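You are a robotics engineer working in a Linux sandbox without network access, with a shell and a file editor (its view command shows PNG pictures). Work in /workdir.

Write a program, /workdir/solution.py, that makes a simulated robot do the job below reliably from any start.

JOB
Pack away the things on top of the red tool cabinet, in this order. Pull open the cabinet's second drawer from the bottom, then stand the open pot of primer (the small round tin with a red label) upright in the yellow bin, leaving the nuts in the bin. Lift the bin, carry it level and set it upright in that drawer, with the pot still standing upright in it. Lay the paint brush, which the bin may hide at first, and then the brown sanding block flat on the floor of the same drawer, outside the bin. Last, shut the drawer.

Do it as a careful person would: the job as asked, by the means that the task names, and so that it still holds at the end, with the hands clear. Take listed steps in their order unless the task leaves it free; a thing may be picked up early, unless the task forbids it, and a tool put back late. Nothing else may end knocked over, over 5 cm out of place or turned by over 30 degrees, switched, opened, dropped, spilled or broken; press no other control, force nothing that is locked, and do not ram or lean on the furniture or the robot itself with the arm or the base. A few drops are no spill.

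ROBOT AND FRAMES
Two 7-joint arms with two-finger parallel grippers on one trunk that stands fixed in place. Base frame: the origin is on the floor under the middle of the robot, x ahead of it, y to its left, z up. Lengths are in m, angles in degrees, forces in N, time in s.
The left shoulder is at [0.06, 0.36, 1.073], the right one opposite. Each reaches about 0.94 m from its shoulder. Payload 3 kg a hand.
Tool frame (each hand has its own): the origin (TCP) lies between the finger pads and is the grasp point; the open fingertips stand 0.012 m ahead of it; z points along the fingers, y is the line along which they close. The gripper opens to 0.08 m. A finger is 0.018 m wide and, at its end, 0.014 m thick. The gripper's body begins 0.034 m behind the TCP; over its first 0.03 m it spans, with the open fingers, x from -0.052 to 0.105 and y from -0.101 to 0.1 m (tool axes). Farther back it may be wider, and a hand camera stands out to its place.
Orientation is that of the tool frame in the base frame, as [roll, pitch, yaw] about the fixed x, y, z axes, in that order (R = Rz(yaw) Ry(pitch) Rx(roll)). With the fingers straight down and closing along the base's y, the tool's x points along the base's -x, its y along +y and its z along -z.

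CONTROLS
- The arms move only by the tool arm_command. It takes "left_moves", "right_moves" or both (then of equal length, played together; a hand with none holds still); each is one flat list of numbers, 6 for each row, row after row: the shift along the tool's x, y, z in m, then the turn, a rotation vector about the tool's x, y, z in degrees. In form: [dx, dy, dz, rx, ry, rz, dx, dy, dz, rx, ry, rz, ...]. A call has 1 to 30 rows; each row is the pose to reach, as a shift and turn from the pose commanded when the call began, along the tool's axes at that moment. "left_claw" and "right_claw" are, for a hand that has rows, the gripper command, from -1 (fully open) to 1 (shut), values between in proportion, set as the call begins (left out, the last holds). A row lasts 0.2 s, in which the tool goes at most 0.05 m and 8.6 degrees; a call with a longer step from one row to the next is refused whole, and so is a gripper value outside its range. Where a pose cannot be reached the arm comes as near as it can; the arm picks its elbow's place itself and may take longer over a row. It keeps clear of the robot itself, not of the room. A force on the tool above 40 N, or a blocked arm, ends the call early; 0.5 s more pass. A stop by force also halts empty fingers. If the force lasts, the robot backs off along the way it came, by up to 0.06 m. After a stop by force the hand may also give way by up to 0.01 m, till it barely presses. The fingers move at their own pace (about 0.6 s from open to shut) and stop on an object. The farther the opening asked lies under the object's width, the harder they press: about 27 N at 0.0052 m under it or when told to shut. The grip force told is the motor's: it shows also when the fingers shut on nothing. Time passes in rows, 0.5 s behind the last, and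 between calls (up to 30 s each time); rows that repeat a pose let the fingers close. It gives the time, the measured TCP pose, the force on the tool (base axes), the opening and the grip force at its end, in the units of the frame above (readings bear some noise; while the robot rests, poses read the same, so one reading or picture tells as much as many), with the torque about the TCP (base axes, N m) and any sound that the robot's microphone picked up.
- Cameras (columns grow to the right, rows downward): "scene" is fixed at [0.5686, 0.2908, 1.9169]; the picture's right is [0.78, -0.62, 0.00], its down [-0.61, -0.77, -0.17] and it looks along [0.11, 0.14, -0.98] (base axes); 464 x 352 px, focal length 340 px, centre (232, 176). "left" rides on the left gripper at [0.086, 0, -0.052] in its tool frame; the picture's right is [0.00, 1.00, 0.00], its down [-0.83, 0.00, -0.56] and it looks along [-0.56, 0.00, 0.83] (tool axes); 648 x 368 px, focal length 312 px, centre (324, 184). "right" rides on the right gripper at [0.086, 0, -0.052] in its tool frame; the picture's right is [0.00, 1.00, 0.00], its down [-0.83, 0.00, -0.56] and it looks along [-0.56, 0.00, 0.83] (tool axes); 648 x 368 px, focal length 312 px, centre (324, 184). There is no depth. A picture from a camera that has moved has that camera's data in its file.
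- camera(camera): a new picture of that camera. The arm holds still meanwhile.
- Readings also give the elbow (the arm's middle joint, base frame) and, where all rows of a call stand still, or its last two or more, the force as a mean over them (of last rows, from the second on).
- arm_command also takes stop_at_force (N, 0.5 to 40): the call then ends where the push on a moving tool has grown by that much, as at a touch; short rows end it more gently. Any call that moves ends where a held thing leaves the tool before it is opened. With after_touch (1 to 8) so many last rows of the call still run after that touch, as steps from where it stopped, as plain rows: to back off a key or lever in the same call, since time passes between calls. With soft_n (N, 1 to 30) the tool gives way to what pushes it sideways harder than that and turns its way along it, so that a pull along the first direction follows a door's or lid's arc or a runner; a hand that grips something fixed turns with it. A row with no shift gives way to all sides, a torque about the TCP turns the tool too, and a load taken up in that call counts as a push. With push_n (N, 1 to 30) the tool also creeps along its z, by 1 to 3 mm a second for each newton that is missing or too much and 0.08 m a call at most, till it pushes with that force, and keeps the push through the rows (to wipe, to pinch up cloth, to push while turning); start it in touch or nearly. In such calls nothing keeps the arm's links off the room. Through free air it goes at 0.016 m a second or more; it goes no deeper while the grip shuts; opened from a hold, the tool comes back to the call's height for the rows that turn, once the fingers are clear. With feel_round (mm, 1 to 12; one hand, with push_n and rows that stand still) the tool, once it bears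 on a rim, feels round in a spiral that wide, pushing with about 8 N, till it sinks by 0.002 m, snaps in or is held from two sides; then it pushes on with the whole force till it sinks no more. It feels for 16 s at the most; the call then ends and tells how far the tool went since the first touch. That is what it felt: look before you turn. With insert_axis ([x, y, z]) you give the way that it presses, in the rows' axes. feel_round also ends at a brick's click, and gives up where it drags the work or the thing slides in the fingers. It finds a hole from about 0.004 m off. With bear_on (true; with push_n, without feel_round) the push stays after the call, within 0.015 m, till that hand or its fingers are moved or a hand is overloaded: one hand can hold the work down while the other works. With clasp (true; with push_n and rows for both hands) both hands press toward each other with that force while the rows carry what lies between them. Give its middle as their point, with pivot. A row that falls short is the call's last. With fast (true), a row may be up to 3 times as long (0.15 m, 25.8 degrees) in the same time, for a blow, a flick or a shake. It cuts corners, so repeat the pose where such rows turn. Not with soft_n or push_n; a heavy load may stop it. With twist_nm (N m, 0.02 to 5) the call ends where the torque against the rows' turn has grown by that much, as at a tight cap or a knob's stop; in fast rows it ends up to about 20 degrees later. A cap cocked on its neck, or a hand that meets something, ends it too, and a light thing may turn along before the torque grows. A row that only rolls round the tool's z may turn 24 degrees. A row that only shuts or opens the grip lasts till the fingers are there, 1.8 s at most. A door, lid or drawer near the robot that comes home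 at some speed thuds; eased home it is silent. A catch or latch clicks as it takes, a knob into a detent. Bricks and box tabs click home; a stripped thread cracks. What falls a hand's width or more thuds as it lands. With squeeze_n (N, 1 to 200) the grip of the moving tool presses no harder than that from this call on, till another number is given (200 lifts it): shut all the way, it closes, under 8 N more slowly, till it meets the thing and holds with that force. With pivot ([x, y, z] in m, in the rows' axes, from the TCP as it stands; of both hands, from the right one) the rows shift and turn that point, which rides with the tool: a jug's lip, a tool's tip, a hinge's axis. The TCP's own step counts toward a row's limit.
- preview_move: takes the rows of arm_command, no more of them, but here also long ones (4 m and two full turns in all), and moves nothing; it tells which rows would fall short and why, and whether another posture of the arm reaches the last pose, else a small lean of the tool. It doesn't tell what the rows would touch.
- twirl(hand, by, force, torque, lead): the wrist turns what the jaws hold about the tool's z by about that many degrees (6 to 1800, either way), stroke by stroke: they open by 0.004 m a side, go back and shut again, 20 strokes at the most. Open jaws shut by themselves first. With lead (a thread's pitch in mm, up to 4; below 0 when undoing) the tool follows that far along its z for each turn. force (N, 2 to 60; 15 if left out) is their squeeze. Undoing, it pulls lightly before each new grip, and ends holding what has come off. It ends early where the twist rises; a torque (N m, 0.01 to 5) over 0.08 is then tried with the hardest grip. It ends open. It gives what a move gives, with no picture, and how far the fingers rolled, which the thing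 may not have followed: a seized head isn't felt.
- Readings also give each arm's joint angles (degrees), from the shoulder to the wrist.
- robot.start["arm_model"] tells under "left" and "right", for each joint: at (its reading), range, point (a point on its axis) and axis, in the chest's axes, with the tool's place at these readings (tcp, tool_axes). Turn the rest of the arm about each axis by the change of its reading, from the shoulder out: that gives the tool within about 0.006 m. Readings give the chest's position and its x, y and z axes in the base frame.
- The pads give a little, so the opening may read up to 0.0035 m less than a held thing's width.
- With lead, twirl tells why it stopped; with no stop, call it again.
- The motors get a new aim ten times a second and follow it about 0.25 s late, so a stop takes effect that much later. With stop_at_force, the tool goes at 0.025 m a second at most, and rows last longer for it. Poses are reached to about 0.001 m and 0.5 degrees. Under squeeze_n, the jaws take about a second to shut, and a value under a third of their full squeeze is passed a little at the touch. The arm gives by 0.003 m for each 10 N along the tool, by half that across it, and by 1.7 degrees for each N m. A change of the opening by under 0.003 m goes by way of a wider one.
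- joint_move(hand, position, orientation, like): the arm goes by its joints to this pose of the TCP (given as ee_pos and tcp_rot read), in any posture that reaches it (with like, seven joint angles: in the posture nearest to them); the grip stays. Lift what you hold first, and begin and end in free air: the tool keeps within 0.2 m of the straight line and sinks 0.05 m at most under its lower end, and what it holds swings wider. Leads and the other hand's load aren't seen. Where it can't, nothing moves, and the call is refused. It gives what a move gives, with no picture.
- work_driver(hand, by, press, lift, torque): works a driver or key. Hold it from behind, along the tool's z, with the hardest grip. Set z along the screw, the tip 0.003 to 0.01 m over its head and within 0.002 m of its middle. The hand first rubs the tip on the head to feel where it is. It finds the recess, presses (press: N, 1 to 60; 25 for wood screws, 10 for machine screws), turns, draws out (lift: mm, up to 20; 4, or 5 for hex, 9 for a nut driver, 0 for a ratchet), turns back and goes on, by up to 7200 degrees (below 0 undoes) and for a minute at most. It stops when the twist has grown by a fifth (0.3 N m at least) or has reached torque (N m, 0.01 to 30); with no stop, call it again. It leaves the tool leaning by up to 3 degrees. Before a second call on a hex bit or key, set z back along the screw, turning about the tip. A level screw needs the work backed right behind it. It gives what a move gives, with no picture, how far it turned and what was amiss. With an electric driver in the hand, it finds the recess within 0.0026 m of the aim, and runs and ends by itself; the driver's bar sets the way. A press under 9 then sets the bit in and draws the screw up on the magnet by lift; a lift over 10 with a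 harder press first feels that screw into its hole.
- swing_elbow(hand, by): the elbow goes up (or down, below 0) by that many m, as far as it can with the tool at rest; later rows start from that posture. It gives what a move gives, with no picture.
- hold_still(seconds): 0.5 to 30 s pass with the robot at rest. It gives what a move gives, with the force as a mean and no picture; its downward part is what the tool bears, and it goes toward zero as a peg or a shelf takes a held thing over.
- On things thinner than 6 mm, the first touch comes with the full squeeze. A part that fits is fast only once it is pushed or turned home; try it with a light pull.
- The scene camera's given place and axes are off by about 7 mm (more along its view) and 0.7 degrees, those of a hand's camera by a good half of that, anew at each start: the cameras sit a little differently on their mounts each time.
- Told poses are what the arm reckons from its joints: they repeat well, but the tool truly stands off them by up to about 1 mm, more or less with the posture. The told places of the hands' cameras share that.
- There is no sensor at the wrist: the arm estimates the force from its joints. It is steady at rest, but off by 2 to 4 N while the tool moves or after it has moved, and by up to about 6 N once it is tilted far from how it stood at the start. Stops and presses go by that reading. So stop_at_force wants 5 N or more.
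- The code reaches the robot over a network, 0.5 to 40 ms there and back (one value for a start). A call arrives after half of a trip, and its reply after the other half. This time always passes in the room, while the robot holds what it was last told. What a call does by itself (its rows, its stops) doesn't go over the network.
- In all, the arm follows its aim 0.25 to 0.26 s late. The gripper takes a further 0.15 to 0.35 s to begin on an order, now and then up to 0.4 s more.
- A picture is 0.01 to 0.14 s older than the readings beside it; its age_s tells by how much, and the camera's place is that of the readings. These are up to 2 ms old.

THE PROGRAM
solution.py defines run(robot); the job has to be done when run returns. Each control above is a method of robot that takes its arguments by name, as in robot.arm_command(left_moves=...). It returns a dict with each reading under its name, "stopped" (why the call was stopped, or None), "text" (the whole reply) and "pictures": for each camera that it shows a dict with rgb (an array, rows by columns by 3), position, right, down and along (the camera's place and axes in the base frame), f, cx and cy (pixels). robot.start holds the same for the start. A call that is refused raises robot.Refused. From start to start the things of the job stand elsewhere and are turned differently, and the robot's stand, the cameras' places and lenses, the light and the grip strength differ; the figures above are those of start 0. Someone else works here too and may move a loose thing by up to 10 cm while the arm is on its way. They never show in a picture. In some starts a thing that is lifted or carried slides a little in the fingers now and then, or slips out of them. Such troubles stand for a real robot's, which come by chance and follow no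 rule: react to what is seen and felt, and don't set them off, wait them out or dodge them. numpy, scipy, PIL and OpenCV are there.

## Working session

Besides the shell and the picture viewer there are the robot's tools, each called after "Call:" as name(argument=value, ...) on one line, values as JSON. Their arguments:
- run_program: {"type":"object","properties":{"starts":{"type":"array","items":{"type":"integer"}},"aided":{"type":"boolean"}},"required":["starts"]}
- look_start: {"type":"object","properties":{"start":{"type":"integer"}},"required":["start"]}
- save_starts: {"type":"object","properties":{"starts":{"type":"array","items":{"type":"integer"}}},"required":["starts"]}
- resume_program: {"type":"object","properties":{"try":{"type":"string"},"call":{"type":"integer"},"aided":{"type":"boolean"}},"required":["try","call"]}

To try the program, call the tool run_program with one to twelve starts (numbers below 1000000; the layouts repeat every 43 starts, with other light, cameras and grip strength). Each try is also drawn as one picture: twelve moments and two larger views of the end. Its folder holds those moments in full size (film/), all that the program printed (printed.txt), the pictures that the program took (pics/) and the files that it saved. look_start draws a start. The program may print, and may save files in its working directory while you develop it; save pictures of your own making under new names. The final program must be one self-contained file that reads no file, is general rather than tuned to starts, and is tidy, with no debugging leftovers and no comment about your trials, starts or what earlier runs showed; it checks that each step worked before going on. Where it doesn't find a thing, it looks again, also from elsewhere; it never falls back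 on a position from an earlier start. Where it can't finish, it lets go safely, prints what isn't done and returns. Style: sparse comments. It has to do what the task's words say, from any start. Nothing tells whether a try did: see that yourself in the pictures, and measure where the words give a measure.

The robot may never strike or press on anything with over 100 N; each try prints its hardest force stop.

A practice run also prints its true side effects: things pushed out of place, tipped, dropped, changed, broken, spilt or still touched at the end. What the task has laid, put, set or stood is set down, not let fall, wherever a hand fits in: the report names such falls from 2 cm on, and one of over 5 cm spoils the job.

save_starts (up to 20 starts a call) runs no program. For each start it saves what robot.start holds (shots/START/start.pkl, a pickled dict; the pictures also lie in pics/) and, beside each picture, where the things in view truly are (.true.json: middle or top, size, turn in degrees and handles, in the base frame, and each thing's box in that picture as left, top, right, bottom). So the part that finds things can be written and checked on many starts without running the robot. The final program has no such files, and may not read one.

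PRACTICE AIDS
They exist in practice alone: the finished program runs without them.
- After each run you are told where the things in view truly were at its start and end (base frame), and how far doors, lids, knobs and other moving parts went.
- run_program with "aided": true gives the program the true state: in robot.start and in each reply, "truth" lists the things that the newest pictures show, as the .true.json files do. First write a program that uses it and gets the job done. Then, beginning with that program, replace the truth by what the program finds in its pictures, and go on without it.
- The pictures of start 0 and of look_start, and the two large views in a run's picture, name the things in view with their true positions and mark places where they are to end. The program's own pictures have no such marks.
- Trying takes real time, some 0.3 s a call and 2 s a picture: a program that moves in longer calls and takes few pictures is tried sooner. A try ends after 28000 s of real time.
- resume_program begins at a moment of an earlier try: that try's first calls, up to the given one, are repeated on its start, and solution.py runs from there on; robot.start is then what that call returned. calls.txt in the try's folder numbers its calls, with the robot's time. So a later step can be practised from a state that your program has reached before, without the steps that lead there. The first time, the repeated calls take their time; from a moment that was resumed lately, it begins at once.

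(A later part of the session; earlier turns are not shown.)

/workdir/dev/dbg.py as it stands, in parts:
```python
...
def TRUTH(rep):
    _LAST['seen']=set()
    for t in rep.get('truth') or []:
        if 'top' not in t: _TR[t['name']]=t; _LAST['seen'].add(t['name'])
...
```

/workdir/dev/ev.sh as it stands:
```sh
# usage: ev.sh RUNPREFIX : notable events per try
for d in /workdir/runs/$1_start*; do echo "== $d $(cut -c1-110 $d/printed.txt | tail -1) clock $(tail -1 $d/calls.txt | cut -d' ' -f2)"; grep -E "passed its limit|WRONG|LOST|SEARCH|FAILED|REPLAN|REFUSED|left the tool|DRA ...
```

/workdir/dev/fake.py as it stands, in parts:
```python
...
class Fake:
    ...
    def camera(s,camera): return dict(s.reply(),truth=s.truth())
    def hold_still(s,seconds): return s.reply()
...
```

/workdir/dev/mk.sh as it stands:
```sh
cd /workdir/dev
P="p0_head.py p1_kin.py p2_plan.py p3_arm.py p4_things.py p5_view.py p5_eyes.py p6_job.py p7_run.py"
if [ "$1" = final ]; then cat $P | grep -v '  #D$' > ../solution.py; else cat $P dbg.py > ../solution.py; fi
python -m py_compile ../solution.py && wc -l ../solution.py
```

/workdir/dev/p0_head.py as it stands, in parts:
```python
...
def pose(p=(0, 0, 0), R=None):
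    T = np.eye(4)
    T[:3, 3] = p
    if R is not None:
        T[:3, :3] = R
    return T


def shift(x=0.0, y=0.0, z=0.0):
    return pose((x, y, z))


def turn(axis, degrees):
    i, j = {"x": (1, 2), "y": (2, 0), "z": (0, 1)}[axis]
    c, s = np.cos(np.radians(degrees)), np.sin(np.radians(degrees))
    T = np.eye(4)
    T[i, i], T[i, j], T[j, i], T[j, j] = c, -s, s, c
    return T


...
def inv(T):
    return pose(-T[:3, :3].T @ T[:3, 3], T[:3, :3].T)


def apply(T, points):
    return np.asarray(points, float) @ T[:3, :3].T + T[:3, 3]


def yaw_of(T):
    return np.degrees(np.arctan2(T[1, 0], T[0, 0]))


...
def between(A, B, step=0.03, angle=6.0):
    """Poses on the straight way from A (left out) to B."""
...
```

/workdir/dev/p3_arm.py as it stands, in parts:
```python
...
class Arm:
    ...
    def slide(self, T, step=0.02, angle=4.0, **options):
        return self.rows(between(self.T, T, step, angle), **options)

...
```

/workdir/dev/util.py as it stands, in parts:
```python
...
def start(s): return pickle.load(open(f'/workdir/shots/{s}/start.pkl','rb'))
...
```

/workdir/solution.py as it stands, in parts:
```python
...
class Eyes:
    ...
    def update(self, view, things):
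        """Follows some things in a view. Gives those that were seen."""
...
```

Call:
run_program(starts=[49,66,72,78,84,85], aided=true)

```text
start 49: the program ran to its end; ended at 281 s after 167 calls; force stops 0; side effects: primer pot tipped; nut bin tipped; bin nut tipped; bin nut tipped; bin nut tipped; bin nut tipped; picture: runs/029_start49/film.png
truly, at the start (base frame, m): fifth tool cabinet drawer middle [0.765, 0.1, 0.433], slid to 0.0 (shut 0.0, open 0.375); primer pot middle [0.723, -0.165, 0.997], turned -138.0 degrees; nut bin top [0.76, 0.1, 0.964], turned -180.0 degrees; nut bin middle [0.76, 0.1, 1.022], turned -180.0 degrees; paint brush middle [0.948, 0.314, 0.968], turned -94.0 degrees; sanding block middle [0.834, 0.352, 0.975], turned 67.0 degrees; nut middle [0.806, 0.022, 0.968], turned 41.0 degrees
truly, at the end (base frame, m): fifth tool cabinet drawer middle [0.399, 0.1, 0.433], slid to 0.366 (shut 0.0, open 0.375); nut bin top [0.459, -0.062, 0.487], turned 151.0 degrees; nut bin middle [0.459, -0.062, 0.429], turned 151.0 degrees; fifth tool cabinet drawer inside top [0.495, 0.1, 0.366], turned -90.0 degrees; paint brush middle [0.948, 0.314, 0.968], turned -94.0 degrees; sanding block middle [0.834, 0.352, 0.975], turned 67.0 degrees
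truly, parts that move: fifth tool cabinet drawer slides from 0 (shut) to 375 (open) mm: 0 at the start, 0 to 366 on the way, 366 at the end; top tool cabinet drawer slides from 0 (shut) to 375 (open) mm: 0 at the start, 0 to 0 on the way, -0 at the end; third tool cabinet drawer slides from 0 (shut) to 375 (open) mm: 0 at the start, 0 to 0 on the way, 0 at the end; fourth tool cabinet drawer slides from 0 (shut) to 375 (open) mm: 0 at the start, 0 to 0 on the way, 0 at the end; second tool cabinet drawer slides from 0 (shut) to 375 (open) mm: 0 at the start, 0 to 0 on the way, 0 at the end; bottom tool cabinet drawer slides from 0 (shut) to 375 (open) mm: 0 at the start, 0 to 0 on the way, 0 at the end
Stopped: the pot is not to be seen standing on the cabinet or in the drawer. Not done: set the bin in the drawer, lay the brush in the drawer, lay the sanding block in the drawer, shut the drawer.

start 66: the program ran to its end; ended at 513 s after 305 calls; force stops 0; side effects: none; picture: runs/029_start66/film.png
truly, at the start (base frame, m): fifth tool cabinet drawer middle [0.715, -0.25, 0.433], slid to 0.0 (shut 0.0, open 0.375); primer pot middle [0.918, -0.506, 0.997], turned -28.0 degrees; nut bin top [0.721, -0.306, 0.964], turned -5.0 degrees; nut bin middle [0.721, -0.306, 1.022], turned -5.0 degrees; paint brush middle [0.945, -0.116, 0.968], turned 78.0 degrees; sanding block middle [0.709, 0.015, 0.975], turned -2.0 degrees; nut middle [0.759, -0.371, 0.968], turned -154.0 degrees; nut middle [0.765, -0.32, 0.968], turned -137.0 degrees; nut middle [0.769, -0.239, 0.968], turned -144.0 degrees; top tool cabinet drawer middle [0.721, -0.25, 0.872], slid to 0.0 (shut 0.0, open 0.375)
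truly, at the end (base frame, m): fifth tool cabinet drawer middle [0.715, -0.25, 0.433], slid to -0.0 (shut 0.0, open 0.375); primer pot middle [0.779, -0.44, 0.415], turned 101.0 degrees; nut bin middle [0.778, -0.443, 0.429], turned 90.0 degrees; paint brush middle [0.772, -0.078, 0.374], turned -179.0 degrees; sanding block middle [0.829, -0.179, 0.381], turned -1.0 degrees
truly, parts that move: fifth tool cabinet drawer slides from 0 (shut) to 375 (open) mm: 0 at the start, 0 to 368.7 on the way, -0 at the end; top tool cabinet drawer slides from 0 (shut) to 375 (open) mm: 0 at the start, 0 to 0 on the way, 0 at the end; second tool cabinet drawer slides from 0 (shut) to 375 (open) mm: 0 at the start, 0 to 0 on the way, 0 at the end; third tool cabinet drawer slides from 0 (shut) to 375 (open) mm: 0 at the start, 0 to 0 on the way, 0 at the end; fourth tool cabinet drawer slides from 0 (shut) to 375 (open) mm: 0 at the start, 0 to 0 on the way, 0 at the end; bottom tool cabinet drawer slides from 0 (shut) to 375 (open) mm: 0 at the start, 0 to 0 on the way, 0 at the end; right steel cupboard door turns from 0 (shut) to 105 (open) degrees: 0 at the start, 0 to 0 on the way, 0 at the end; press lever turns from 0 (shut) to 86 (open) degrees: -0 at the start, -0 to -0 on the way, -0 at the end
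All things are packed away and the drawer is shut.

start 72: the program ran to its end; ended at 529 s after 318 calls; force stops 0; side effects: none; picture: runs/029_start72/film.png
truly, at the start (base frame, m): fifth tool cabinet drawer middle [0.715, -0.05, 0.433], slid to 0.0 (shut 0.0, open 0.375); primer pot middle [0.795, -0.3, 0.997], turned -53.0 degrees; nut bin top [0.796, -0.048, 0.964], turned -91.0 degrees; nut bin middle [0.796, -0.048, 1.022], turned -91.0 degrees; paint brush middle [0.913, 0.1, 0.968], turned 9.0 degrees; sanding block middle [0.79, 0.22, 0.975], turned 149.0 degrees; nut middle [0.748, 0.0, 0.968], turned 140.0 degrees; nut middle [0.777, -0.008, 0.968], turned 103.0 degrees; nut middle [0.734, -0.089, 0.968], turned 119.0 degrees; nut middle [0.745, -0.047, 0.968], turned 90.0 degrees; nut middle [0.825, -0.016, 0.968], turned 115.0 degrees; nut middle [0.788, -0.05, 0.968], turned 131.0 degrees; nut middle [0.784, -0.092, 0.968], turned 137.0 degrees; nut middle [0.875, -0.003, 0.968], turned 130.0 degrees; nut middle [0.833, -0.042, 0.968], turned 131.0 degrees; nut middle [0.828, -0.082, 0.968], turned 143.0 degrees
truly, at the end (base frame, m): fifth tool cabinet drawer middle [0.715, -0.05, 0.433], slid to -0.0 (shut 0.0, open 0.375); paint brush middle [0.798, 0.14, 0.374], turned 31.0 degrees; sanding block middle [0.831, 0.018, 0.381], turned 151.0 degrees
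truly, parts that move: fifth tool cabinet drawer slides from 0 (shut) to 375 (open) mm: 0 at the start, 0 to 371 on the way, -0 at the end; top tool cabinet drawer slides from 0 (shut) to 375 (open) mm: 0 at the start, 0 to 0 on the way, 0 at the end; second tool cabinet drawer slides from 0 (shut) to 375 (open) mm: 0 at the start, 0 to 0 on the way, 0 at the end; third tool cabinet drawer slides from 0 (shut) to 375 (open) mm: 0 at the start, 0 to 0 on the way, 0 at the end; fourth tool cabinet drawer slides from 0 (shut) to 375 (open) mm: 0 at the start, 0 to 0 on the way, 0 at the end; bottom tool cabinet drawer slides from 0 (shut) to 375 (open) mm: 0 at the start, 0 to 0 on the way, 0 at the end; right steel cupboard door turns from 0 (shut) to 105 (open) degrees: 0 at the start, 0 to 0 on the way, 0 at the end
All things are packed away and the drawer is shut.

start 78: the program ran to its end; ended at 724 s after 424 calls; force stops 0; side effects: none; picture: runs/029_start78/film.png
truly, at the start (base frame, m): fifth tool cabinet drawer middle [0.715, 0.05, 0.433], slid to 0.0 (shut 0.0, open 0.375); primer pot middle [0.862, -0.195, 0.997], turned -62.0 degrees; nut bin top [0.731, 0.039, 0.964], turned 159.0 degrees; nut bin middle [0.731, 0.039, 1.022], turned 159.0 degrees; paint brush middle [0.886, 0.238, 0.968], turned 88.0 degrees; sanding block middle [0.774, 0.279, 0.975], turned -135.0 degrees; nut middle [0.751, 0.001, 0.968], turned 5.0 degrees; nut middle [0.775, 0.043, 0.968], turned -7.0 degrees
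truly, at the end (base frame, m): fifth tool cabinet drawer middle [0.715, 0.05, 0.433], slid to -0.0 (shut 0.0, open 0.375); paint brush middle [0.769, 0.218, 0.374], turned -144.0 degrees; sanding block middle [0.771, 0.075, 0.381], turned 180.0 degrees
truly, parts that move: fifth tool cabinet drawer slides from 0 (shut) to 375 (open) mm: 0 at the start, 0 to 364.7 on the way, -0 at the end; top tool cabinet drawer slides from 0 (shut) to 375 (open) mm: 0 at the start, 0 to 0 on the way, 0 at the end; right steel cupboard door turns from 0 (shut) to 105 (open) degrees: 0 at the start, 0 to 0 on the way, 0 at the end; second tool cabinet drawer slides from 0 (shut) to 375 (open) mm: 0 at the start, 0 to 0 on the way, 0 at the end; third tool cabinet drawer slides from 0 (shut) to 375 (open) mm: 0 at the start, 0 to 0 on the way, 0 at the end; fourth tool cabinet drawer slides from 0 (shut) to 375 (open) mm: 0 at the start, 0 to 0 on the way, 0 at the end; bottom tool cabinet drawer slides from 0 (shut) to 375 (open) mm: 0 at the start, 0 to 0 on the way, 0 at the end
All things are packed away and the drawer is shut.

start 84: the program ran to its end; ended at 557 s after 353 calls; force stops 0; side effects: none; picture: runs/029_start84/film.png
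truly, at the start (base frame, m): fifth tool cabinet drawer middle [0.715, -0.05, 0.433], slid to 0.0 (shut 0.0, open 0.375); primer pot middle [0.928, -0.264, 0.997], turned 178.0 degrees; nut bin top [0.71, -0.05, 0.964], turned -180.0 degrees; nut bin middle [0.71, -0.05, 1.022], turned -180.0 degrees; paint brush middle [0.911, 0.168, 0.968], turned -82.0 degrees; sanding block middle [0.765, 0.192, 0.975], turned 180.0 degrees; nut middle [0.756, -0.128, 0.968], turned 41.0 degrees; nut middle [0.742, -0.078, 0.968], turned 26.0 degrees; nut middle [0.749, -0.031, 0.968], turned 14.0 degrees; nut middle [0.71, 0.001, 0.968], turned 1.0 degrees; nut middle [0.757, -0.001, 0.968], turned 51.0 degrees; top tool cabinet drawer middle [0.721, -0.05, 0.872], slid to 0.0 (shut 0.0, open 0.375)
truly, at the end (base frame, m): fifth tool cabinet drawer middle [0.715, -0.05, 0.433], slid to -0.0 (shut 0.0, open 0.375); primer pot middle [0.77, -0.243, 0.415], turned 46.0 degrees; nut bin middle [0.769, -0.244, 0.429], turned 90.0 degrees; paint brush middle [0.71, 0.04, 0.374], turned -119.0 degrees; sanding block middle [0.798, -0.041, 0.381], turned 180.0 degrees
truly, parts that move: fifth tool cabinet drawer slides from 0 (shut) to 375 (open) mm: 0 at the start, 0 to 371 on the way, -0 at the end; top tool cabinet drawer slides from 0 (shut) to 375 (open) mm: 0 at the start, 0 to 0 on the way, 0 at the end; second tool cabinet drawer slides from 0 (shut) to 375 (open) mm: 0 at the start, 0 to 0 on the way, 0 at the end; third tool cabinet drawer slides from 0 (shut) to 375 (open) mm: 0 at the start, 0 to 0 on the way, 0 at the end; fourth tool cabinet drawer slides from 0 (shut) to 375 (open) mm: 0 at the start, 0 to 0 on the way, 0 at the end; bottom tool cabinet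 drawer slides from 0 (shut) to 375 (open) mm: 0 at the start, 0 to 0 on the way, 0 at the end; right steel cupboard door turns from 0 (shut) to 105 (open) degrees: 0 at the start, 0 to 0 on the way, 0 at the end
All things are packed away and the drawer is shut.

start 85: the program ran to its end; ended at 511 s after 319 calls; force stops 0; side effects: none; picture: runs/029_start85/film.png
truly, at the start (base frame, m): fifth tool cabinet drawer middle [0.715, 0.05, 0.433], slid to 0.0 (shut 0.0, open 0.375); primer pot middle [0.809, -0.175, 0.997], turned 1.0 degrees; nut bin top [0.71, 0.05, 0.964], turned -180.0 degrees; nut bin middle [0.71, 0.05, 1.022], turned -180.0 degrees; paint brush middle [0.911, 0.195, 0.968], turned -66.0 degrees; sanding block middle [0.71, 0.247, 0.975], turned 80.0 degrees; nut middle [0.756, -0.028, 0.968], turned 41.0 degrees; nut middle [0.716, 0.014, 0.968], turned 42.0 degrees; nut middle [0.742, 0.022, 0.968], turned 26.0 degrees; nut middle [0.707, 0.058, 0.968], turned 42.0 degrees; nut middle [0.749, 0.07, 0.968], turned 14.0 degrees; nut middle [0.71, 0.102, 0.968], turned 1.0 degrees; nut middle [0.757, 0.099, 0.968], turned 51.0 degrees; top tool cabinet drawer middle [0.721, 0.05, 0.872], slid to 0.0 (shut 0.0, open 0.375)
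truly, at the end (base frame, m): fifth tool cabinet drawer middle [0.715, 0.05, 0.433], slid to -0.0 (shut 0.0, open 0.375); paint brush middle [0.707, 0.121, 0.374], turned 121.0 degrees; sanding block middle [0.799, 0.181, 0.381], turned 90.0 degrees
truly, parts that move: fifth tool cabinet drawer slides from 0 (shut) to 375 (open) mm: 0 at the start, 0 to 370 on the way, -0 at the end; top tool cabinet drawer slides from 0 (shut) to 375 (open) mm: 0 at the start, 0 to 0 on the way, 0 at the end; right steel cupboard door turns from 0 (shut) to 105 (open) degrees: 0 at the start, 0 to 0 on the way, 0 at the end; second tool cabinet drawer slides from 0 (shut) to 375 (open) mm: 0 at the start, 0 to 0 on the way, 0 at the end; third tool cabinet drawer slides from 0 (shut) to 375 (open) mm: 0 at the start, 0 to 0 on the way, 0 at the end; fourth tool cabinet drawer slides from 0 (shut) to 375 (open) mm: 0 at the start, 0 to 0 on the way, 0 at the end; bottom tool cabinet drawer slides from 0 (shut) to 375 (open) mm: 0 at the start, 0 to 0 on the way, 0 at the end
All things are packed away and the drawer is shut.
```

```bash
cd /workdir; bash dev/ev.sh 029; awk '/PLAN bin/{c++} c>=1' runs/029_start49/log.txt | cut -c1-250 | head -40
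```

```text
== /workdir/runs/029_start49 Stopped: the pot is not to be seen standing on the cabinet or in the drawer. Not done: set the bin in the draw clock 280.7
P pot left 2.55 0.149 0.001 0.973; P bin left 0.60 -0.164 -0.19 0.366; 
  #125 219.3 l arm_c moves=12 p[0.452, -0.002, 1.102] F[-0.7, 1.2, -0.3] w0.0 30.6 STOP row 12: the held thing left the tool heard: thud, thud, thud, thud
HELD advance bin [0.459, -0.062, 0.429] tilt 180 slid [ 30.  63. 635.] w 0.0 pot tilt 180
SEE #132 s pot- d0.69/0.45/0.06 d0.80/0.67/0.12 LOST | bin+ n0.97/0.83 [0.468, -0.059, 0.366]62 | brush+ n0.99/0.71 [0.95, 0.316, 0.96]-94 | block+ n0.98/0.86 [0.838, 0.3
SEARCH pot
SEE #137 l pot- d0.67/0.38/0.04 LOST | bin-  [0.468, -0.059, 0.366]62 | brush+ n0.99/0.77 [0.951, 0.318, 0.96]-94 | block+ n0.98/0.91 [0.838, 0.354, 0.96]66
SEE #140 l pot- d0.63/0.37/0.06 LOST | bin-  [0.468, -0.059, 0.366]62 | brush+ n0.98/0.73 [0.951, 0.318, 0.96]-93 | block+ n0.98/0.92 [0.838, 0.355, 0.96]67
SEE #146 l pot- d0.66/0.37/0.02 d0.63/0.39/0.10 LOST | bin+ n1.00/0.33 [0.468, -0.059, 0.366]62 | brush+ n0.99/0.82 [0.951, 0.314, 0.96]-93 | block- n0.95/0.00 [0.838, 0.
SEE #154 l pot- d0.85/0.57/0.03 LOST | bin+ n0.98/0.91 [0.457, -0.058, 0.366]61 | brush-  [0.951, 0.314, 0.96]-93 | block-  [0.838, 0.355, 0.96]67
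SEE #158 l pot- d0.65/0.46/0.04 LOST | bin+ n0.97/0.93 [0.46, -0.056, 0.366]61 | brush-  [0.951, 0.314, 0.96]-93 | block-  [0.838, 0.355, 0.96]67
SEE #161 l pot- d0.86/0.67/0.06 LOST | bin+ n0.99/0.61 [0.46, -0.056, 0.366]61 | brush-  [0.951, 0.314, 0.96]-93 | block-  [0.838, 0.355, 0.96]67
== /workdir/runs/029_start66 All things are packed away and the drawer is shut. clock 512.7
P pot right 1.88 0.163 -0.057 0.973; P bin right 0.75 -0.164 -0.19 0.366; DRAG brush; P brush right 1.06 -0.164 0.17 0.366; P sanding block right 1.08 -0.104 0.07 0.366; 
== /workdir/runs/029_start72 All things are packed away and the drawer is shut. clock 528.5
P bin right 1.39 0.2 -0.03 0.96; P pot right 0.93 0.2 -0.03 0.973; P bin left 0.79 -0.165 -0.19 0.366; P brush left 1.66 -0.135 0.19 0.366; P sanding block left 1.38 -0.105 0.07 0.366; 
== /workdir/runs/029_start78 All things are packed away and the drawer is shut. clock 724.2
P pot right 2.16 0.14 -0.21 0.96; P pot left 3.24 0.169 -0.011 0.973; 
FAILED aim
P bin right 1.92 0.2 -0.06 0.96; P pot left 1.16 0.201 -0.055 0.973; P bin right 0.77 -0.164 -0.19 0.366; P sanding block left 0.96 0.14 0. 0.96; DRAG brush; P brush left 2.04 -0.164 0.17 0.366; 
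SEE #286 s pot+ n0.84/0.48/0.23 15mm 0d WRONG | bin+ n0.80/0.65 2mm 0d | brush+ n0.99/0.47 8mm -2d | block+ n0.95/0.86 10mm -2d
  #303 540.8 l arm_c moves=10 p[0.461, 0.257, 0.751] F[1.9, 1.6, -1.3] w0.0 22.7 STOP row 3: the held thing left the tool
HELD advance brush [0.399, 0.218, 0.374] tilt 0 slid [-216.    0.  300.] w 0.0 pot tilt 0
P brush left 0.76 -0.164 0.13 0.366; 
FAILED aim
P sanding block left 0.83 -0.164 0.03 0.366; 
SEE #354 s pot+ n0.89/0.57/0.22 16mm 0d WRONG | bin+ n0.79/0.59 2mm 0d | brush- n0.73/0.29 9mm -0d
SEE #355 l pot- n0.99/0.53/0.11 16mm 0d WRONG | bin+ n0.88/0.27 2mm 0d | brush+ n0.97/0.54 2mm 1d
== /workdir/runs/029_start84 All things are packed away and the drawer is shut. clock 557.0
P pot right 1.84 0.151 -0. 0.973; P bin left 0.67 -0.165 -0.19 0.366; DRAG brush; P sanding block left 1.33 0.14 0. 0.96; P brush left 2.28 -0.225 0.09 0.366; P sanding block right 1.02 -0.135 0.01 0.366; 
SEE #247 s pot- d0.65/0.38/0.07 LOST | bin+ n0.70/0.62 4mm -0d | brush+ n0.96/0.72 1mm -0d | block-  2mm 2d
SEE #278 s pot- d0.65/0.38/0.07 d0.85/0.40/0.18 LOST | bin+ n0.77/0.62 4mm -0d | brush+ n0.98/0.75 1mm -0d | block+ n0.97/0.78 2mm -0d
SEE #279 s pot- d0.65/0.38/0.07 d0.83/0.37/0.19 LOST | bin+ n0.77/0.62 4mm -0d | brush+ n0.97/0.72 1mm -0d | block+ n0.98/0.79 2mm -0d
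SEARCH pot
SEE #285 r pot-  LOST | bin- n0.99/0.12 4mm -0d | brush-  1mm -0d | block-  2mm -0d
SEE #288 r pot-  LOST | bin-  4mm -0d | brush-  1mm -0d | block-  2mm -0d
SEE #297 l pot- d0.94/0.38/0.15 d0.93/0.39/0.15 LOST | bin+ n0.81/0.38 4mm -0d | brush- n0.76/0.41 1mm -0d | block- n0.75/0.05 2mm -0d
== /workdir/runs/029_start85 All things are packed away and the drawer is shut. clock 510.6
P pot right 0.46 0.14 -0.24 0.96; P pot left 1.17 0.152 0.001 0.973; P bin left 0.64 -0.165 -0.19 0.366; P brush left 2.32 -0.225 0.07 0.366; P sanding block left 0.72 -0.135 0.13 0.366; 
PLAN bin left cost 0.60 grasp [0.    0.07  0.102] tilt -0 place [-0.164 -0.19   0.366] -0 (0.04, 0.02, 0.0, 0.0) 44 cpu 47
  #111 195.5 l arm_c moves=4 claw=-1.0 p[0.244, 0.36, 1.199] F[-0.3, -0.6, 0.3] T[-0.02, 0.22, 0.11] w0.08 0.0 q[0, -70, 0, 150, 0, 100, 0] 
  #112 196.9 l joint dq 1.1 p[0.35, 0.334, 1.261] F[-1.2, -0.2, -2.0] T[-0.16, -0.05, 0.18] w0.08 0.1 q[8, -46, -4, 131, 2, 96, 26] 
  #113 198.4 l joint dq 0.8 p[0.478, 0.289, 1.275] F[-1.3, -1.0, -1.5] T[-0.06, -0.02, 0.14] w0.08 0.1 q[17, -23, -8, 112, 4, 92, 54] 
  #114 200.0 l joint dq 4.5 p[0.602, 0.212, 1.236] F[-0.2, 1.3, -1.6] T[-0.25, 0.09, 0.06] w0.08 0.1 q[22, 1, -8, 93, 5, 87, 81] 
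  #115 201.4 l joint dq 0.8 p[0.692, 0.102, 1.152] F[-0.3, 0.8, -0.1] T[-0.14, 0.02, 0.13] w0.08 0.0 q[34, 25, -16, 74, 7, 83, 108] 
SEE #116 s pot- n0.95/0.09/0.07 4mm 0d | bin+ n0.95/0.21 2mm -1d | brush+ n1.00/0.48 2mm 0d | block+ n0.96/0.30 4mm -1d
SEE #117 l bin+ n0.83/0.32 2mm 0d
  #118 205.2 l arm_c moves=4 claw=0.25 p[0.692, 0.102, 1.152] F[0.6, 1.5, -0.7] T[-0.17, 0.08, 0.09] w0.0298 0.1 q[34, 24, -16, 74, 7, 82, 108] 
  #119 206.7 l arm_c moves=2 stop_at_force=8 p[0.691, 0.098, 1.129] F[1.6, -1.1, 1.1] T[0.17, 0.23, 0.03] w0.0298 0.1 q[35, 24, -16, 77, 7, 79, 109] 
  #120 209.9 l arm_c moves=4 stop_at_force=8 p[0.691, 0.099, 1.062] F[-1.4, -1.0, 0.2] T[0.1, -0.07, 0.13] w0.0298 0.2 q[35, 25, -16, 86, 7, 70, 109] 
  #121 211.7 l arm_c moves=4 claw=1.0 p[0.691, 0.098, 1.063] F[1.7, -1.6, 0.1] T[-0.01, -0.24, 0.01] w0.0028 40.0 q[35, 25, -16, 87, 7, 68, 109] 
  #122 213.3 l arm_c moves=4 p[0.69, 0.098, 1.082] F[1.3, 1.2, -8.9] T[-0.11, 0.68, 0.03] w0.003 39.9 q[36, 23, -16, 87, 6, 69, 109] 
HELD lifted bin [0.763, 0.1, 1.042] tilt 0 slid [-1. -2.  3.] w 0.003 pot tilt 0
  #124 216.5 l arm_c moves=12 p[0.556, 0.054, 1.104] F[-1.6, -0.8, -0.6] T[-0.11, 0.01, 0.11] w0.0026 40.0 q[42, 3, -10, 111, 0, 62, 97] 
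  #125 219.3 l arm_c moves=12 p[0.452, -0.002, 1.102] F[-0.7, 1.2, -0.3] T[-0.22, 0.18, 0.22] w0.0 30.6 q[47, -6, -4, 122, 0, 60, 82] STOP row 12: the held thing left the tool heard: thud, thud, thud, thud
HELD advance bin [0.459, -0.062, 0.429] tilt 180 slid [ 30.  63. 635.] w 0.0 pot tilt 180
  #127 221.1 l arm_c moves=4 claw=0.3 p[0.452, -0.002, 1.102] F[-1.0, 0.6, -0.1] T[-0.11, 0.07, 0.24] w0.028 0.1 q[47, -6, -4, 122, 0, 60, 82] 
  #128 222.3 l arm_c moves=3 p[0.45, 0.001, 1.161] F[-0.5, -0.1, -2.7] T[-0.2, -0.02, -0.06] w0.028 0.1 q[46, -8, -4, 115, 0, 69, 82] 
  #129 223.8 l joint dq 1.6 p[0.42, 0.166, 1.214] F[1.2, -0.4, -0.3] T[-0.06, 0.23, 0.05] w0.028 0.1 q[29, -29, -1, 127, 1, 79, 54] 
  #130 225.2 l joint dq 0.2 p[0.34, 0.29, 1.225] F[0.7, 0.3, -0.6] T[-0.02, 0.07, 0.14] w0.028 0.1 q[16, -50, -1, 139, 0, 90, 28] 
  #131 226.6 l joint dq 0.2 p[0.243, 0.361, 1.199] F[1.2, -1.3, -1.0] T[0.08, 0.26, 0.2] w0.028 0.1 q[0, -70, 0, 150, 0, 100, 0] 
SEE #132 s pot- d0.69/0.45/0.06 d0.80/0.67/0.12 LOST | bin+ n0.97/0.83 [0.468, -0.059, 0.366]62 | brush+ n0.99/0.71 [0.95, 0.316, 0.96]-94 | block+ n0.98/0.86 [0.838, 0.354, 0.96]66
SEARCH pot
  #133 229.7 l joint dq 0.7 p[0.369, 0.354, 1.264] F[1.0, 0.3, 0.2] T[-0.17, 0.16, 0.14] w0.028 0.1 q[0, -50, 7, 136, -9, 84, -34] 
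  #134 231.2 l joint dq 0.3 p[0.506, 0.299, 1.304] F[0.7, 0.0, 0.3] T[-0.05, 0.08, 0.16] w0.028 0.1 q[-2, -31, 14, 122, -18, 69, -68] 
  #135 232.8 l joint dq 2.1 p[0.633, 0.205, 1.311] F[3.0, 0.9, -0.5] T[-0.09, 0.18, 0.03] w0.028 0.0 q[-1, -11, 20, 108, -28, 54, -102] 
  #136 234.3 l joint dq 7.0 p[0.73, 0.101, 1.296] F[2.1, -0.1, -0.6] T[-0.05, 0.23, 0.05] w0.028 0.1 q[3, 7, 22, 94, -34, 37, -137] 
SEE #137 l pot- d0.67/0.38/0.04 LOST | bin-  [0.468, -0.059, 0.366]62 | brush+ n0.99/0.77 [0.951, 0.318, 0.96]-94 | block+ n0.98/0.91 [0.838, 0.354, 0.96]66
  #138 237.3 l joint dq 10.0 p[0.688, 0.112, 1.317] F[3.5, -0.3, -0.9] T[-0.01, 0.05, -0.15] w0.028 0.0 q[-10, -3, 31, 108, -46, 24, -122] 
  #139 238.9 l joint dq 2.8 p[0.648, 0.102, 1.25] F[2.3, 0.2, 1.5] T[0.09, 0.41, 0.12] w0.028 0.1 q[-40, -14, 58, 121, -56, 11, -106] 
SEE #140 l pot- d0.63/0.37/0.06 LOST | bin-  [0.468, -0.059, 0.366]62 | brush+ n0.98/0.73 [0.951, 0.318, 0.96]-93 | block+ n0.98/0.92 [0.838, 0.355, 0.96]67
  #141 242.1 l joint dq 2.2 p[0.689, 0.177, 1.271] F[2.7, -0.9, -0.2] T[-0.01, 0.25, 0.0] w0.028 0.1 q[-41, -10, 54, 116, -30, 20, -68] 
  #142 243.7 l joint dq 0.4 p[0.712, 0.238, 1.261] F[1.9, -1.2, -0.2] T[0.11, 0.22, 0.12] w0.028 0.1 q[-37, -4, 48, 110, -9, 30, -28] 
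  #143 245.4 l joint dq 2.4 p[0.725, 0.272, 1.241] F[1.8, -1.1, -1.2] T[0.17, 0.24, 0.07] w0.028 0.1 q[-38, 1, 44, 106, 15, 38, 11] 
  #144 247.0 l joint dq 4.7 p[0.737, 0.283, 1.233] F[1.1, -0.6, 0.8] T[0.04, 0.27, 0.04] w0.028 0.1 q[-38, 7, 41, 101, 38, 47, 50] 
  #145 248.7 l joint dq 2.7 p[0.756, 0.287, 1.251] F[3.2, 1.3, -1.2] T[-0.2, 0.16, -0.48] w0.028 0.1 q[-35, 12, 34, 96, 62, 56, 88] 
SEE #146 l pot- d0.66/0.37/0.02 d0.63/0.39/0.10 LOST | bin+ n1.00/0.33 [0.468, -0.059, 0.366]62 | brush+ n0.99/0.82 [0.951, 0.314, 0.96]-93 | block- n0.95/0.00 [0.838, 0.355, 0.96]67
  #147 251.9 l joint dq 8.9 p[0.699, 0.37, 1.153] F[2.2, 1.5, -0.1] T[-0.19, 0.34, -0.25] w0.028 0.1 q[-39, 6, 28, 110, 60, 59, 92] 
  #148 253.1 l joint dq 10.2 p[0.614, 0.437, 1.058] F[1.7, 2.8, 0.6] T[-0.12, 0.35, -0.06] w0.028 0.0 q[-50, 2, 30, 125, 57, 60, 96] 
```

View /workdir/runs/029_start49/film.png

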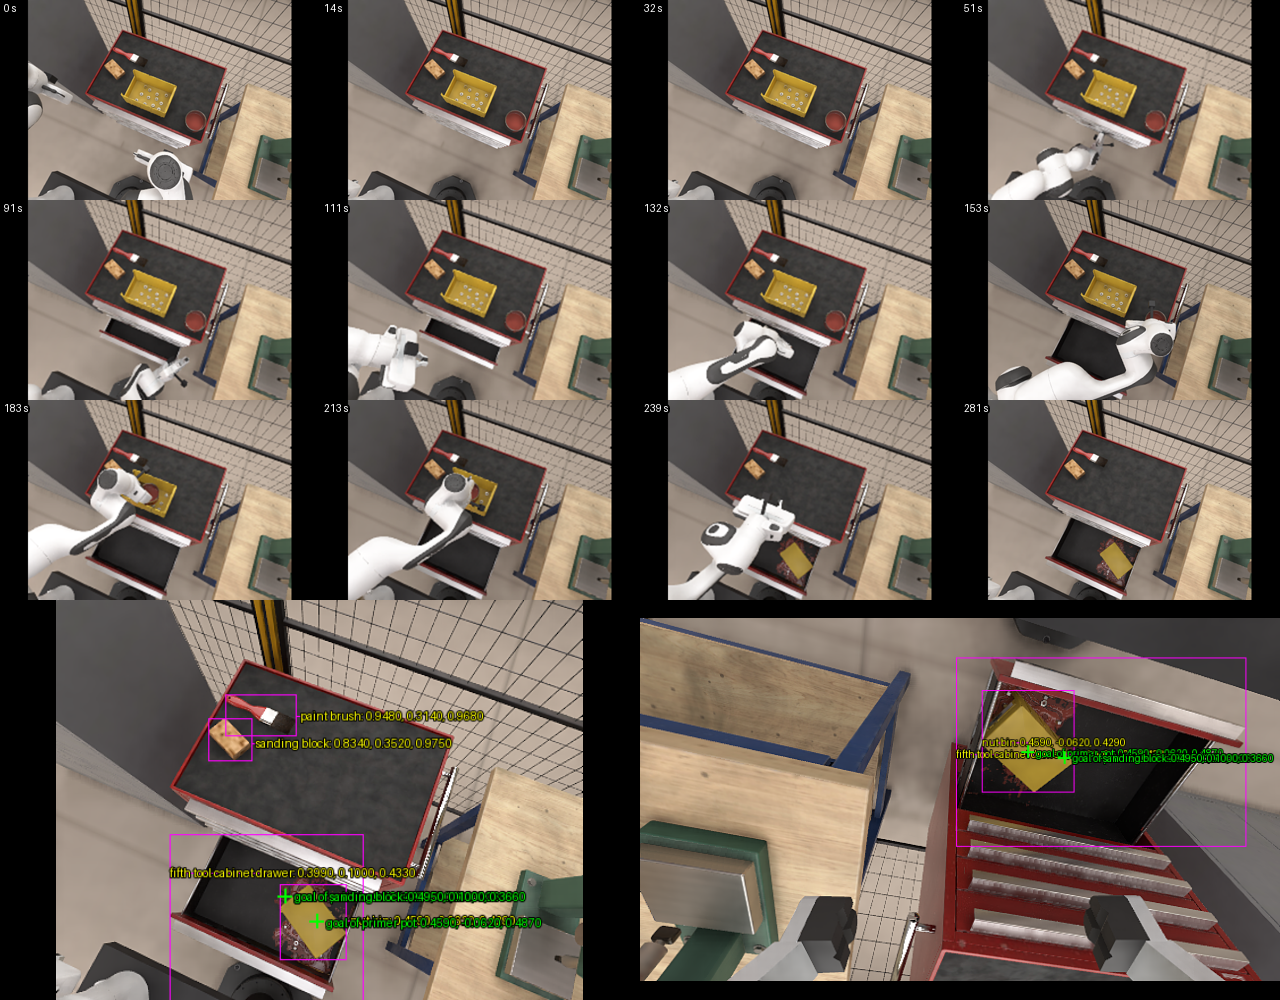

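```bash
cd /workdir; sed -n 119,127p runs/029_start49/calls.txt; cat dev/expbase.py | head -60; cat /tmp/fake_all.txt | cut -c1-60 | grep -v ": ok"; wc -l /tmp/fake_all.txt
```

```text
119 206.7 s arm_command
120 209.9 s arm_command
121 211.7 s arm_command
122 213.3 s arm_command
123 213.3 s camera
124 216.5 s arm_command
125 219.3 s arm_command
126 219.4 s camera
127 221.1 s arm_command
def cabinet_boxes(C,out=0.0):
    b=[block(C,(.028,-.342,.05),(.49,.342,.96)),
       block(C,(.028,-.342,.9),(.042,.342,.974)),block(C,(.476,-.342,.9),(.49,.342,.974)),
       block(C,(.028,-.342,.9),(.49,-.328,.974)),block(C,(.028,.328,.9),(.49,.342,.974)),
       block(C,(.08,-.41,.86),(.44,-.34,.95)),
       block(C,(-.225,-2,.8),(.52,-.5,.9)),block(C,(-.2,-2,0),(.5,-.53,.8)),block(C,(-.12,-1.2,.8),(.45,-.64,1.6)),
       block(C,(.02,.54,0),(.6,1.5,2.2)),block(C,(.62,-2,0),(.8,2,2.5))]
    for z in (.922,.829,.735,.641,.315): b.append(block(C,(-.005,-.29,z-.013),(.03,.29,z+.013)))
    D=C@shift(x=-out)
    b+=[block(D,(-.005,-.29,.533),(.03,.29,.559))]
    if out: b+=[block(D,(.028,-.315,.33),(.046,.315,.56)),block(D,(.03,-.31,.33),(.45,-.29,.55)),block(D,(.03,.29,.33),(.45,.31,.55)),block(D,(.03,-.31,.3),(.45,.31,.335))]
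    return b
class X:
    def __init__(s,robot):
        s.robot=robot; s.rd=dict(robot.start); s.arms={h:Arm(robot,h,s.rd) for h in SIDES}
        s.T={}; s.upd(robot.start)
        t=s.T['fifth tool cabinet drawer']; ax=np.array(t['axis']); h=np.array(t['handles'][0])-ax*t['now']
        s.C=flat(h[0],h[1],0,np.round(np.degrees(np.arctan2(-ax[1],-ax[0])))); s.out=t['now']
        s.extra=[block(s.C,(.05,-.3,.96),(.45,.3,1.09))]
    def upd(s,rep):
        tr=rep.get('truth',[])
        if isinstance(tr,dict): tr=[t for v in tr.values() for t in (v['things'] if isinstance(v,dict) else v)]
        for t in tr:
            if 'top' not in t: s.T[t['name']]=t
    def space(s,h,things=True,fingers=True):
        a=s.arms[h]; o=s.arms['left' if h=='right' else 'right']
        return Space(a.kin,cabinet_boxes(s.C,s.out)+(s.extra if things else []),o.body(),a.riding() if fingers else HAND_BALLS)
    def go(s,h,T,things=True):
        a=s.arms[h]; sp=s.space(h,things); G=sp.postures(T,150); r=sp.room(G); G=G[r>r.max()*.6]
        way=sp.route(a.q,G); a.travel(way)
    def pic(s,c,name):
        rep=s.robot.camera(camera=c); _N[0]+=1; s.upd(rep); p=rep['pictures'][c]; SAVE(name,p); cv2.imwrite(name+'.png',p['rgb'][:,:,::-1]); return p
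    def tell(s,*names):
        s.upd(s.robot.camera(camera='scene')); _N[0]+=1
        for n in names: print('TRUTH',{k:v for k,v in s.T[n].items() if k in('name','centre','yaw','tilt','now','foot_top_z')})
def lookT(cam,target,right):
    a=unit(np.asarray(target,float)-cam); y=np.asarray(right,float); y=unit(y-a*(y@a)); d=np.cross(a,y)
    C=np.column_stack([y,d,a]); T=np.column_stack([[0,1,0],unit([-.828,0,-.561]),unit([-.561,0,.828])])
    R=C@T.T
    return pose(np.asarray(cam)-R@np.array([.086,0,-.052]),R)
def best_stroke(x,cands,things=True,swing=0,boxes=None,fingers=False):
    res=[]
    for h,path,info in cands:
        sp=x.space(h,things,fingers)
        if boxes is not None: sp.boxes=boxes
        if not len(sp.postures(path[-1],24)): continue
        S=sp.postures(path[0],36)
        if not len(S): continue
        tr=sp.follow(S,path,swing=swing)
        if tr: res.append((tr[0][0],h,path,tr[0][1],info))
    res.sort(key=lambda r:r[0]); print(len(res),'of',len(cands),[(round(r[0],2),r[1],r[4]) for r in res[:5]])
    return res
def goq(x,h,q,things=True):
    a=x.arms[h]; a.travel(x.space(h,things).route(a.q,q))
28 /tmp/fake_all.txt
```

```bash
cd /workdir/dev; cat > x3.py <<'E'

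def run(robot):
    rd=dict(robot.start); rd.update(robot.hold_still(seconds=.5))
    robot.start.setdefault('pictures',{})
    class A(Arm):
        def __init__(s): s.robot,s.side,s.readings=robot,'left',rd
    arm=A()
    def tell():
        TRUTH(robot.camera(camera='left')); t=_TR['nut bin']
        print(rd['clock'],arm.T[:3,3].round(3),'w',arm.opening,rd['left_finger_force'],'F',rd['left_ft_force'],'T',rd['left_ft_torque'],'bin in tool',(apply(inv(arm.T),t['centre'])*1000).round(),'tilt',t['tilt'],'yaw',round(t['yaw']-yaw_of(arm.T)))
    tell()
    goal=shift(-.104,-.056,-.002)@turn('z',0)@arm.T
    goal=pose(goal[:3,3],(turn('z',-12)@arm.T)[:3,:3])
    for T in between(arm.T,goal,.02,5):
        arm.slide(T,.01); tell()
    for i in range(4):
        rd.update(robot.hold_still(seconds=5)); tell()
E
cat p0_head.py p1_kin.py p2_plan.py p3_arm.py p4_things.py dbg.py x3.py > ../solution.py
```

```text
(no output)
```

Call:
resume_program(try="029_start49", call=124, aided=true)

```text
start 49: the program crashed; ended at 228 s after 15 calls; force stops 0; side effects: primer pot tipped; bin nut tipped; bin nut tipped; bin nut tipped; bin nut tipped; bin nut tipped; picture: runs/030_start49/film.png
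truly, at the start (base frame, m): fifth tool cabinet drawer middle [0.765, 0.1, 0.433], slid to 0.0 (shut 0.0, open 0.375); primer pot middle [0.723, -0.165, 0.997], turned -138.0 degrees; nut bin top [0.76, 0.1, 0.964], turned -180.0 degrees; nut bin middle [0.76, 0.1, 1.022], turned -180.0 degrees; paint brush middle [0.948, 0.314, 0.968], turned -94.0 degrees; sanding block middle [0.834, 0.352, 0.975], turned 67.0 degrees; nut middle [0.806, 0.022, 0.968], turned 41.0 degrees
truly, at the end (base frame, m): fifth tool cabinet drawer middle [0.396, 0.1, 0.433], slid to 0.3687 (shut 0.0, open 0.375); primer pot middle [0.384, 0.146, 0.417], turned 59.0 degrees; nut bin top [0.462, -0.017, 0.37], turned -24.0 degrees; nut bin middle [0.462, -0.017, 0.429], turned -24.0 degrees; fifth tool cabinet drawer inside top [0.492, 0.1, 0.366], turned -90.0 degrees; paint brush middle [0.948, 0.314, 0.968], turned -94.0 degrees; sanding block middle [0.834, 0.352, 0.975], turned 67.0 degrees; top tool cabinet drawer middle [0.771, 0.1, 0.872], slid to -0.0 (shut 0.0, open 0.375)
truly, parts that move: fifth tool cabinet drawer slides from 0 (shut) to 375 (open) mm: 0 at the start, 0 to 368.9 on the way, 368.7 at the end; top tool cabinet drawer slides from 0 (shut) to 375 (open) mm: 0 at the start, 0 to 0 on the way, -0 at the end; third tool cabinet drawer slides from 0 (shut) to 375 (open) mm: 0 at the start, 0 to 0 on the way, 0 at the end; fourth tool cabinet drawer slides from 0 (shut) to 375 (open) mm: 0 at the start, 0 to 0 on the way, 0 at the end; second tool cabinet drawer slides from 0 (shut) to 375 (open) mm: 0 at the start, 0 to 0 on the way, 0 at the end; bottom tool cabinet drawer slides from 0 (shut) to 375 (open) mm: 0 at the start, 0 to 0 on the way, 0 at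 the end
217.5 [0.556 0.054 1.104] w 0.0026 40.2 F [-2.6, -1.6, 1.3] T [-0.08, 0.02, 0.09] bin in tool [ -7. -70.  76.] tilt 1 yaw 270
218.5 [0.539 0.046 1.102] w 0.0026 40.4 F [1.2, 0.1, -2.9] T [-0.23, 0.24, 0.14] bin in tool [ -7. -71.  75.] tilt 2 yaw 270
219.7 [0.521 0.034 1.101] w 0.0026 39.7 F [-0.6, 0.5, -3.1] T [-0.09, 0.02, 0.29] bin in tool [ -8. -71.  75.] tilt 2 yaw 270
220.7 [0.504 0.026 1.102] w 0.0026 39.5 F [0.8, 2.7, -2.9] T [-0.18, 0.11, 0.12] bin in tool [ -9. -71.  76.] tilt 2 yaw 270
221.9 [0.49  0.018 1.105] w 0.0 30.8 F [0.6, -1.2, 0.1] T [-0.03, 0.07, 0.01] bin in tool [127.  37. 608.] tilt 40 yaw 131
223.1 [0.47  0.007 1.102] w 0.0 30.9 F [0.9, 1.3, -0.6] T [-0.21, 0.23, 0.15] bin in tool [ 34.  19. 648.] tilt 10 yaw 107
224.1 [ 0.451 -0.002  1.101] w 0.0 30.3 F [0.5, 1.4, 0.2] T [-0.17, 0.16, 0.12] bin in tool [ 17.  25. 663.] tilt 5 yaw 102
Traceback (most recent call last):
  File "solution.py", line 758, in run
    rd.update(robot.hold_still(seconds=5)); tell()
              ~~~~~~~~~~~~~~~~^^^^^^^^^^^
Refused: the controller broke the call off; the robot may have moved
```

```bash
cd /workdir; bash dev/mk.sh; for f in runs/02[0-9]_start*/log.txt; do grep "^HELD" $f | python3 -c "
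import sys,re
out=[]
for l in sys.stdin:
    m=re.match(r'HELD (\w+) ([a-z ]+) \[.*tilt (\d+) slid \[(.*)\] w ([\d.]+)',l)
    if not m: continue
    v=[int(float(x)) for x in m.group(4).split()]
    if max(map(abs,v))>5: out.append('%s %s %s w%s'%(m.group(1)[:3],m.group(2)[-5:],v,m.group(5)))
print('$f'.split('/')[1],'; '.join(out)[:330])
"; done
```

```text
1935 ../solution.py
020_start14 
021_start14 
022_start14 
023_start14 
024_start14 
025_start14 
026_start0 lif bin [4, -2, 10] w0.0046; adv bin [4, -6, 16] w0.0063; adv bin [4, -7, 17] w0.0066; dow bin [5, -4, 13] w0.0053
026_start8 lif bin [0, 1, 8] w0.0041; adv bin [0, 5, 14] w0.0055; adv bin [0, 5, 15] w0.0057; dow bin [0, 3, 11] w0.0048
027_start14 adv bin [1, 0, 6] w0.0035; dow bin [1, 1, 6] w0.0035; lif brush [0, -1, 20] w0.0; adv brush [-39, -4, 211] w0.0; adv block [1, 0, 214] w0.0
027_start23 adv bin [-2, 1, 6] w0.0034; adv bin [-3, 2, 7] w0.0034; dow bin [-2, 1, 6] w0.0034; adv brush [19, -58, 36] w0.0
027_start36 lif bin [-2, -1, 7] w0.004; adv bin [-2, -5, 12] w0.0056; adv bin [-2, -6, 14] w0.006; dow bin [-2, -3, 10] w0.005; lif block [3, 0, 14] w0.0614; adv block [12, 42, 39] w0.0
027_start6 lif bin [1, 0, 6] w0.0039; adv bin [0, 4, 12] w0.0053; adv bin [0, 4, 12] w0.0053; dow bin [0, 2, 10] w0.0048
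029_start49 adv bin [30, 63, 635] w0.0
029_start66 lif bin [9, 1, 5] w0.0032; adv bin [8, 1, 7] w0.0035; adv bin [8, 1, 6] w0.0035; dow bin [8, 0, 7] w0.0035
029_start72 lif bin [7, -2, 3] w0.0029; adv bin [7, -2, 3] w0.0029; adv bin [6, -2, 3] w0.0029; dow bin [6, -2, 3] w0.0029; adv bin [2, -1, 6] w0.0036; adv bin [1, -1, 6] w0.0036; dow bin [1, 0, 7] w0.0036
029_start78 lif bin [-7, -2, 2] w0.0029; adv bin [-6, -2, 1] w0.0029; adv bin [-7, -2, 2] w0.0029; dow bin [-6, -2, 1] w0.003; lif bin [-1, 0, 7] w0.0039; adv bin [0, 4, 12] w0.0052; adv bin [0, 5, 13] w0.0054; dow bin [-1, 3, 10] w0.0047; adv brush [-216, 0, 300] w0.0
029_start84 adv bin [1, 3, 11] w0.005; adv bin [1, 4, 12] w0.0052; dow bin [1, 3, 9] w0.0046
029_start85 adv bin [3, 1, 6] w0.0036
```

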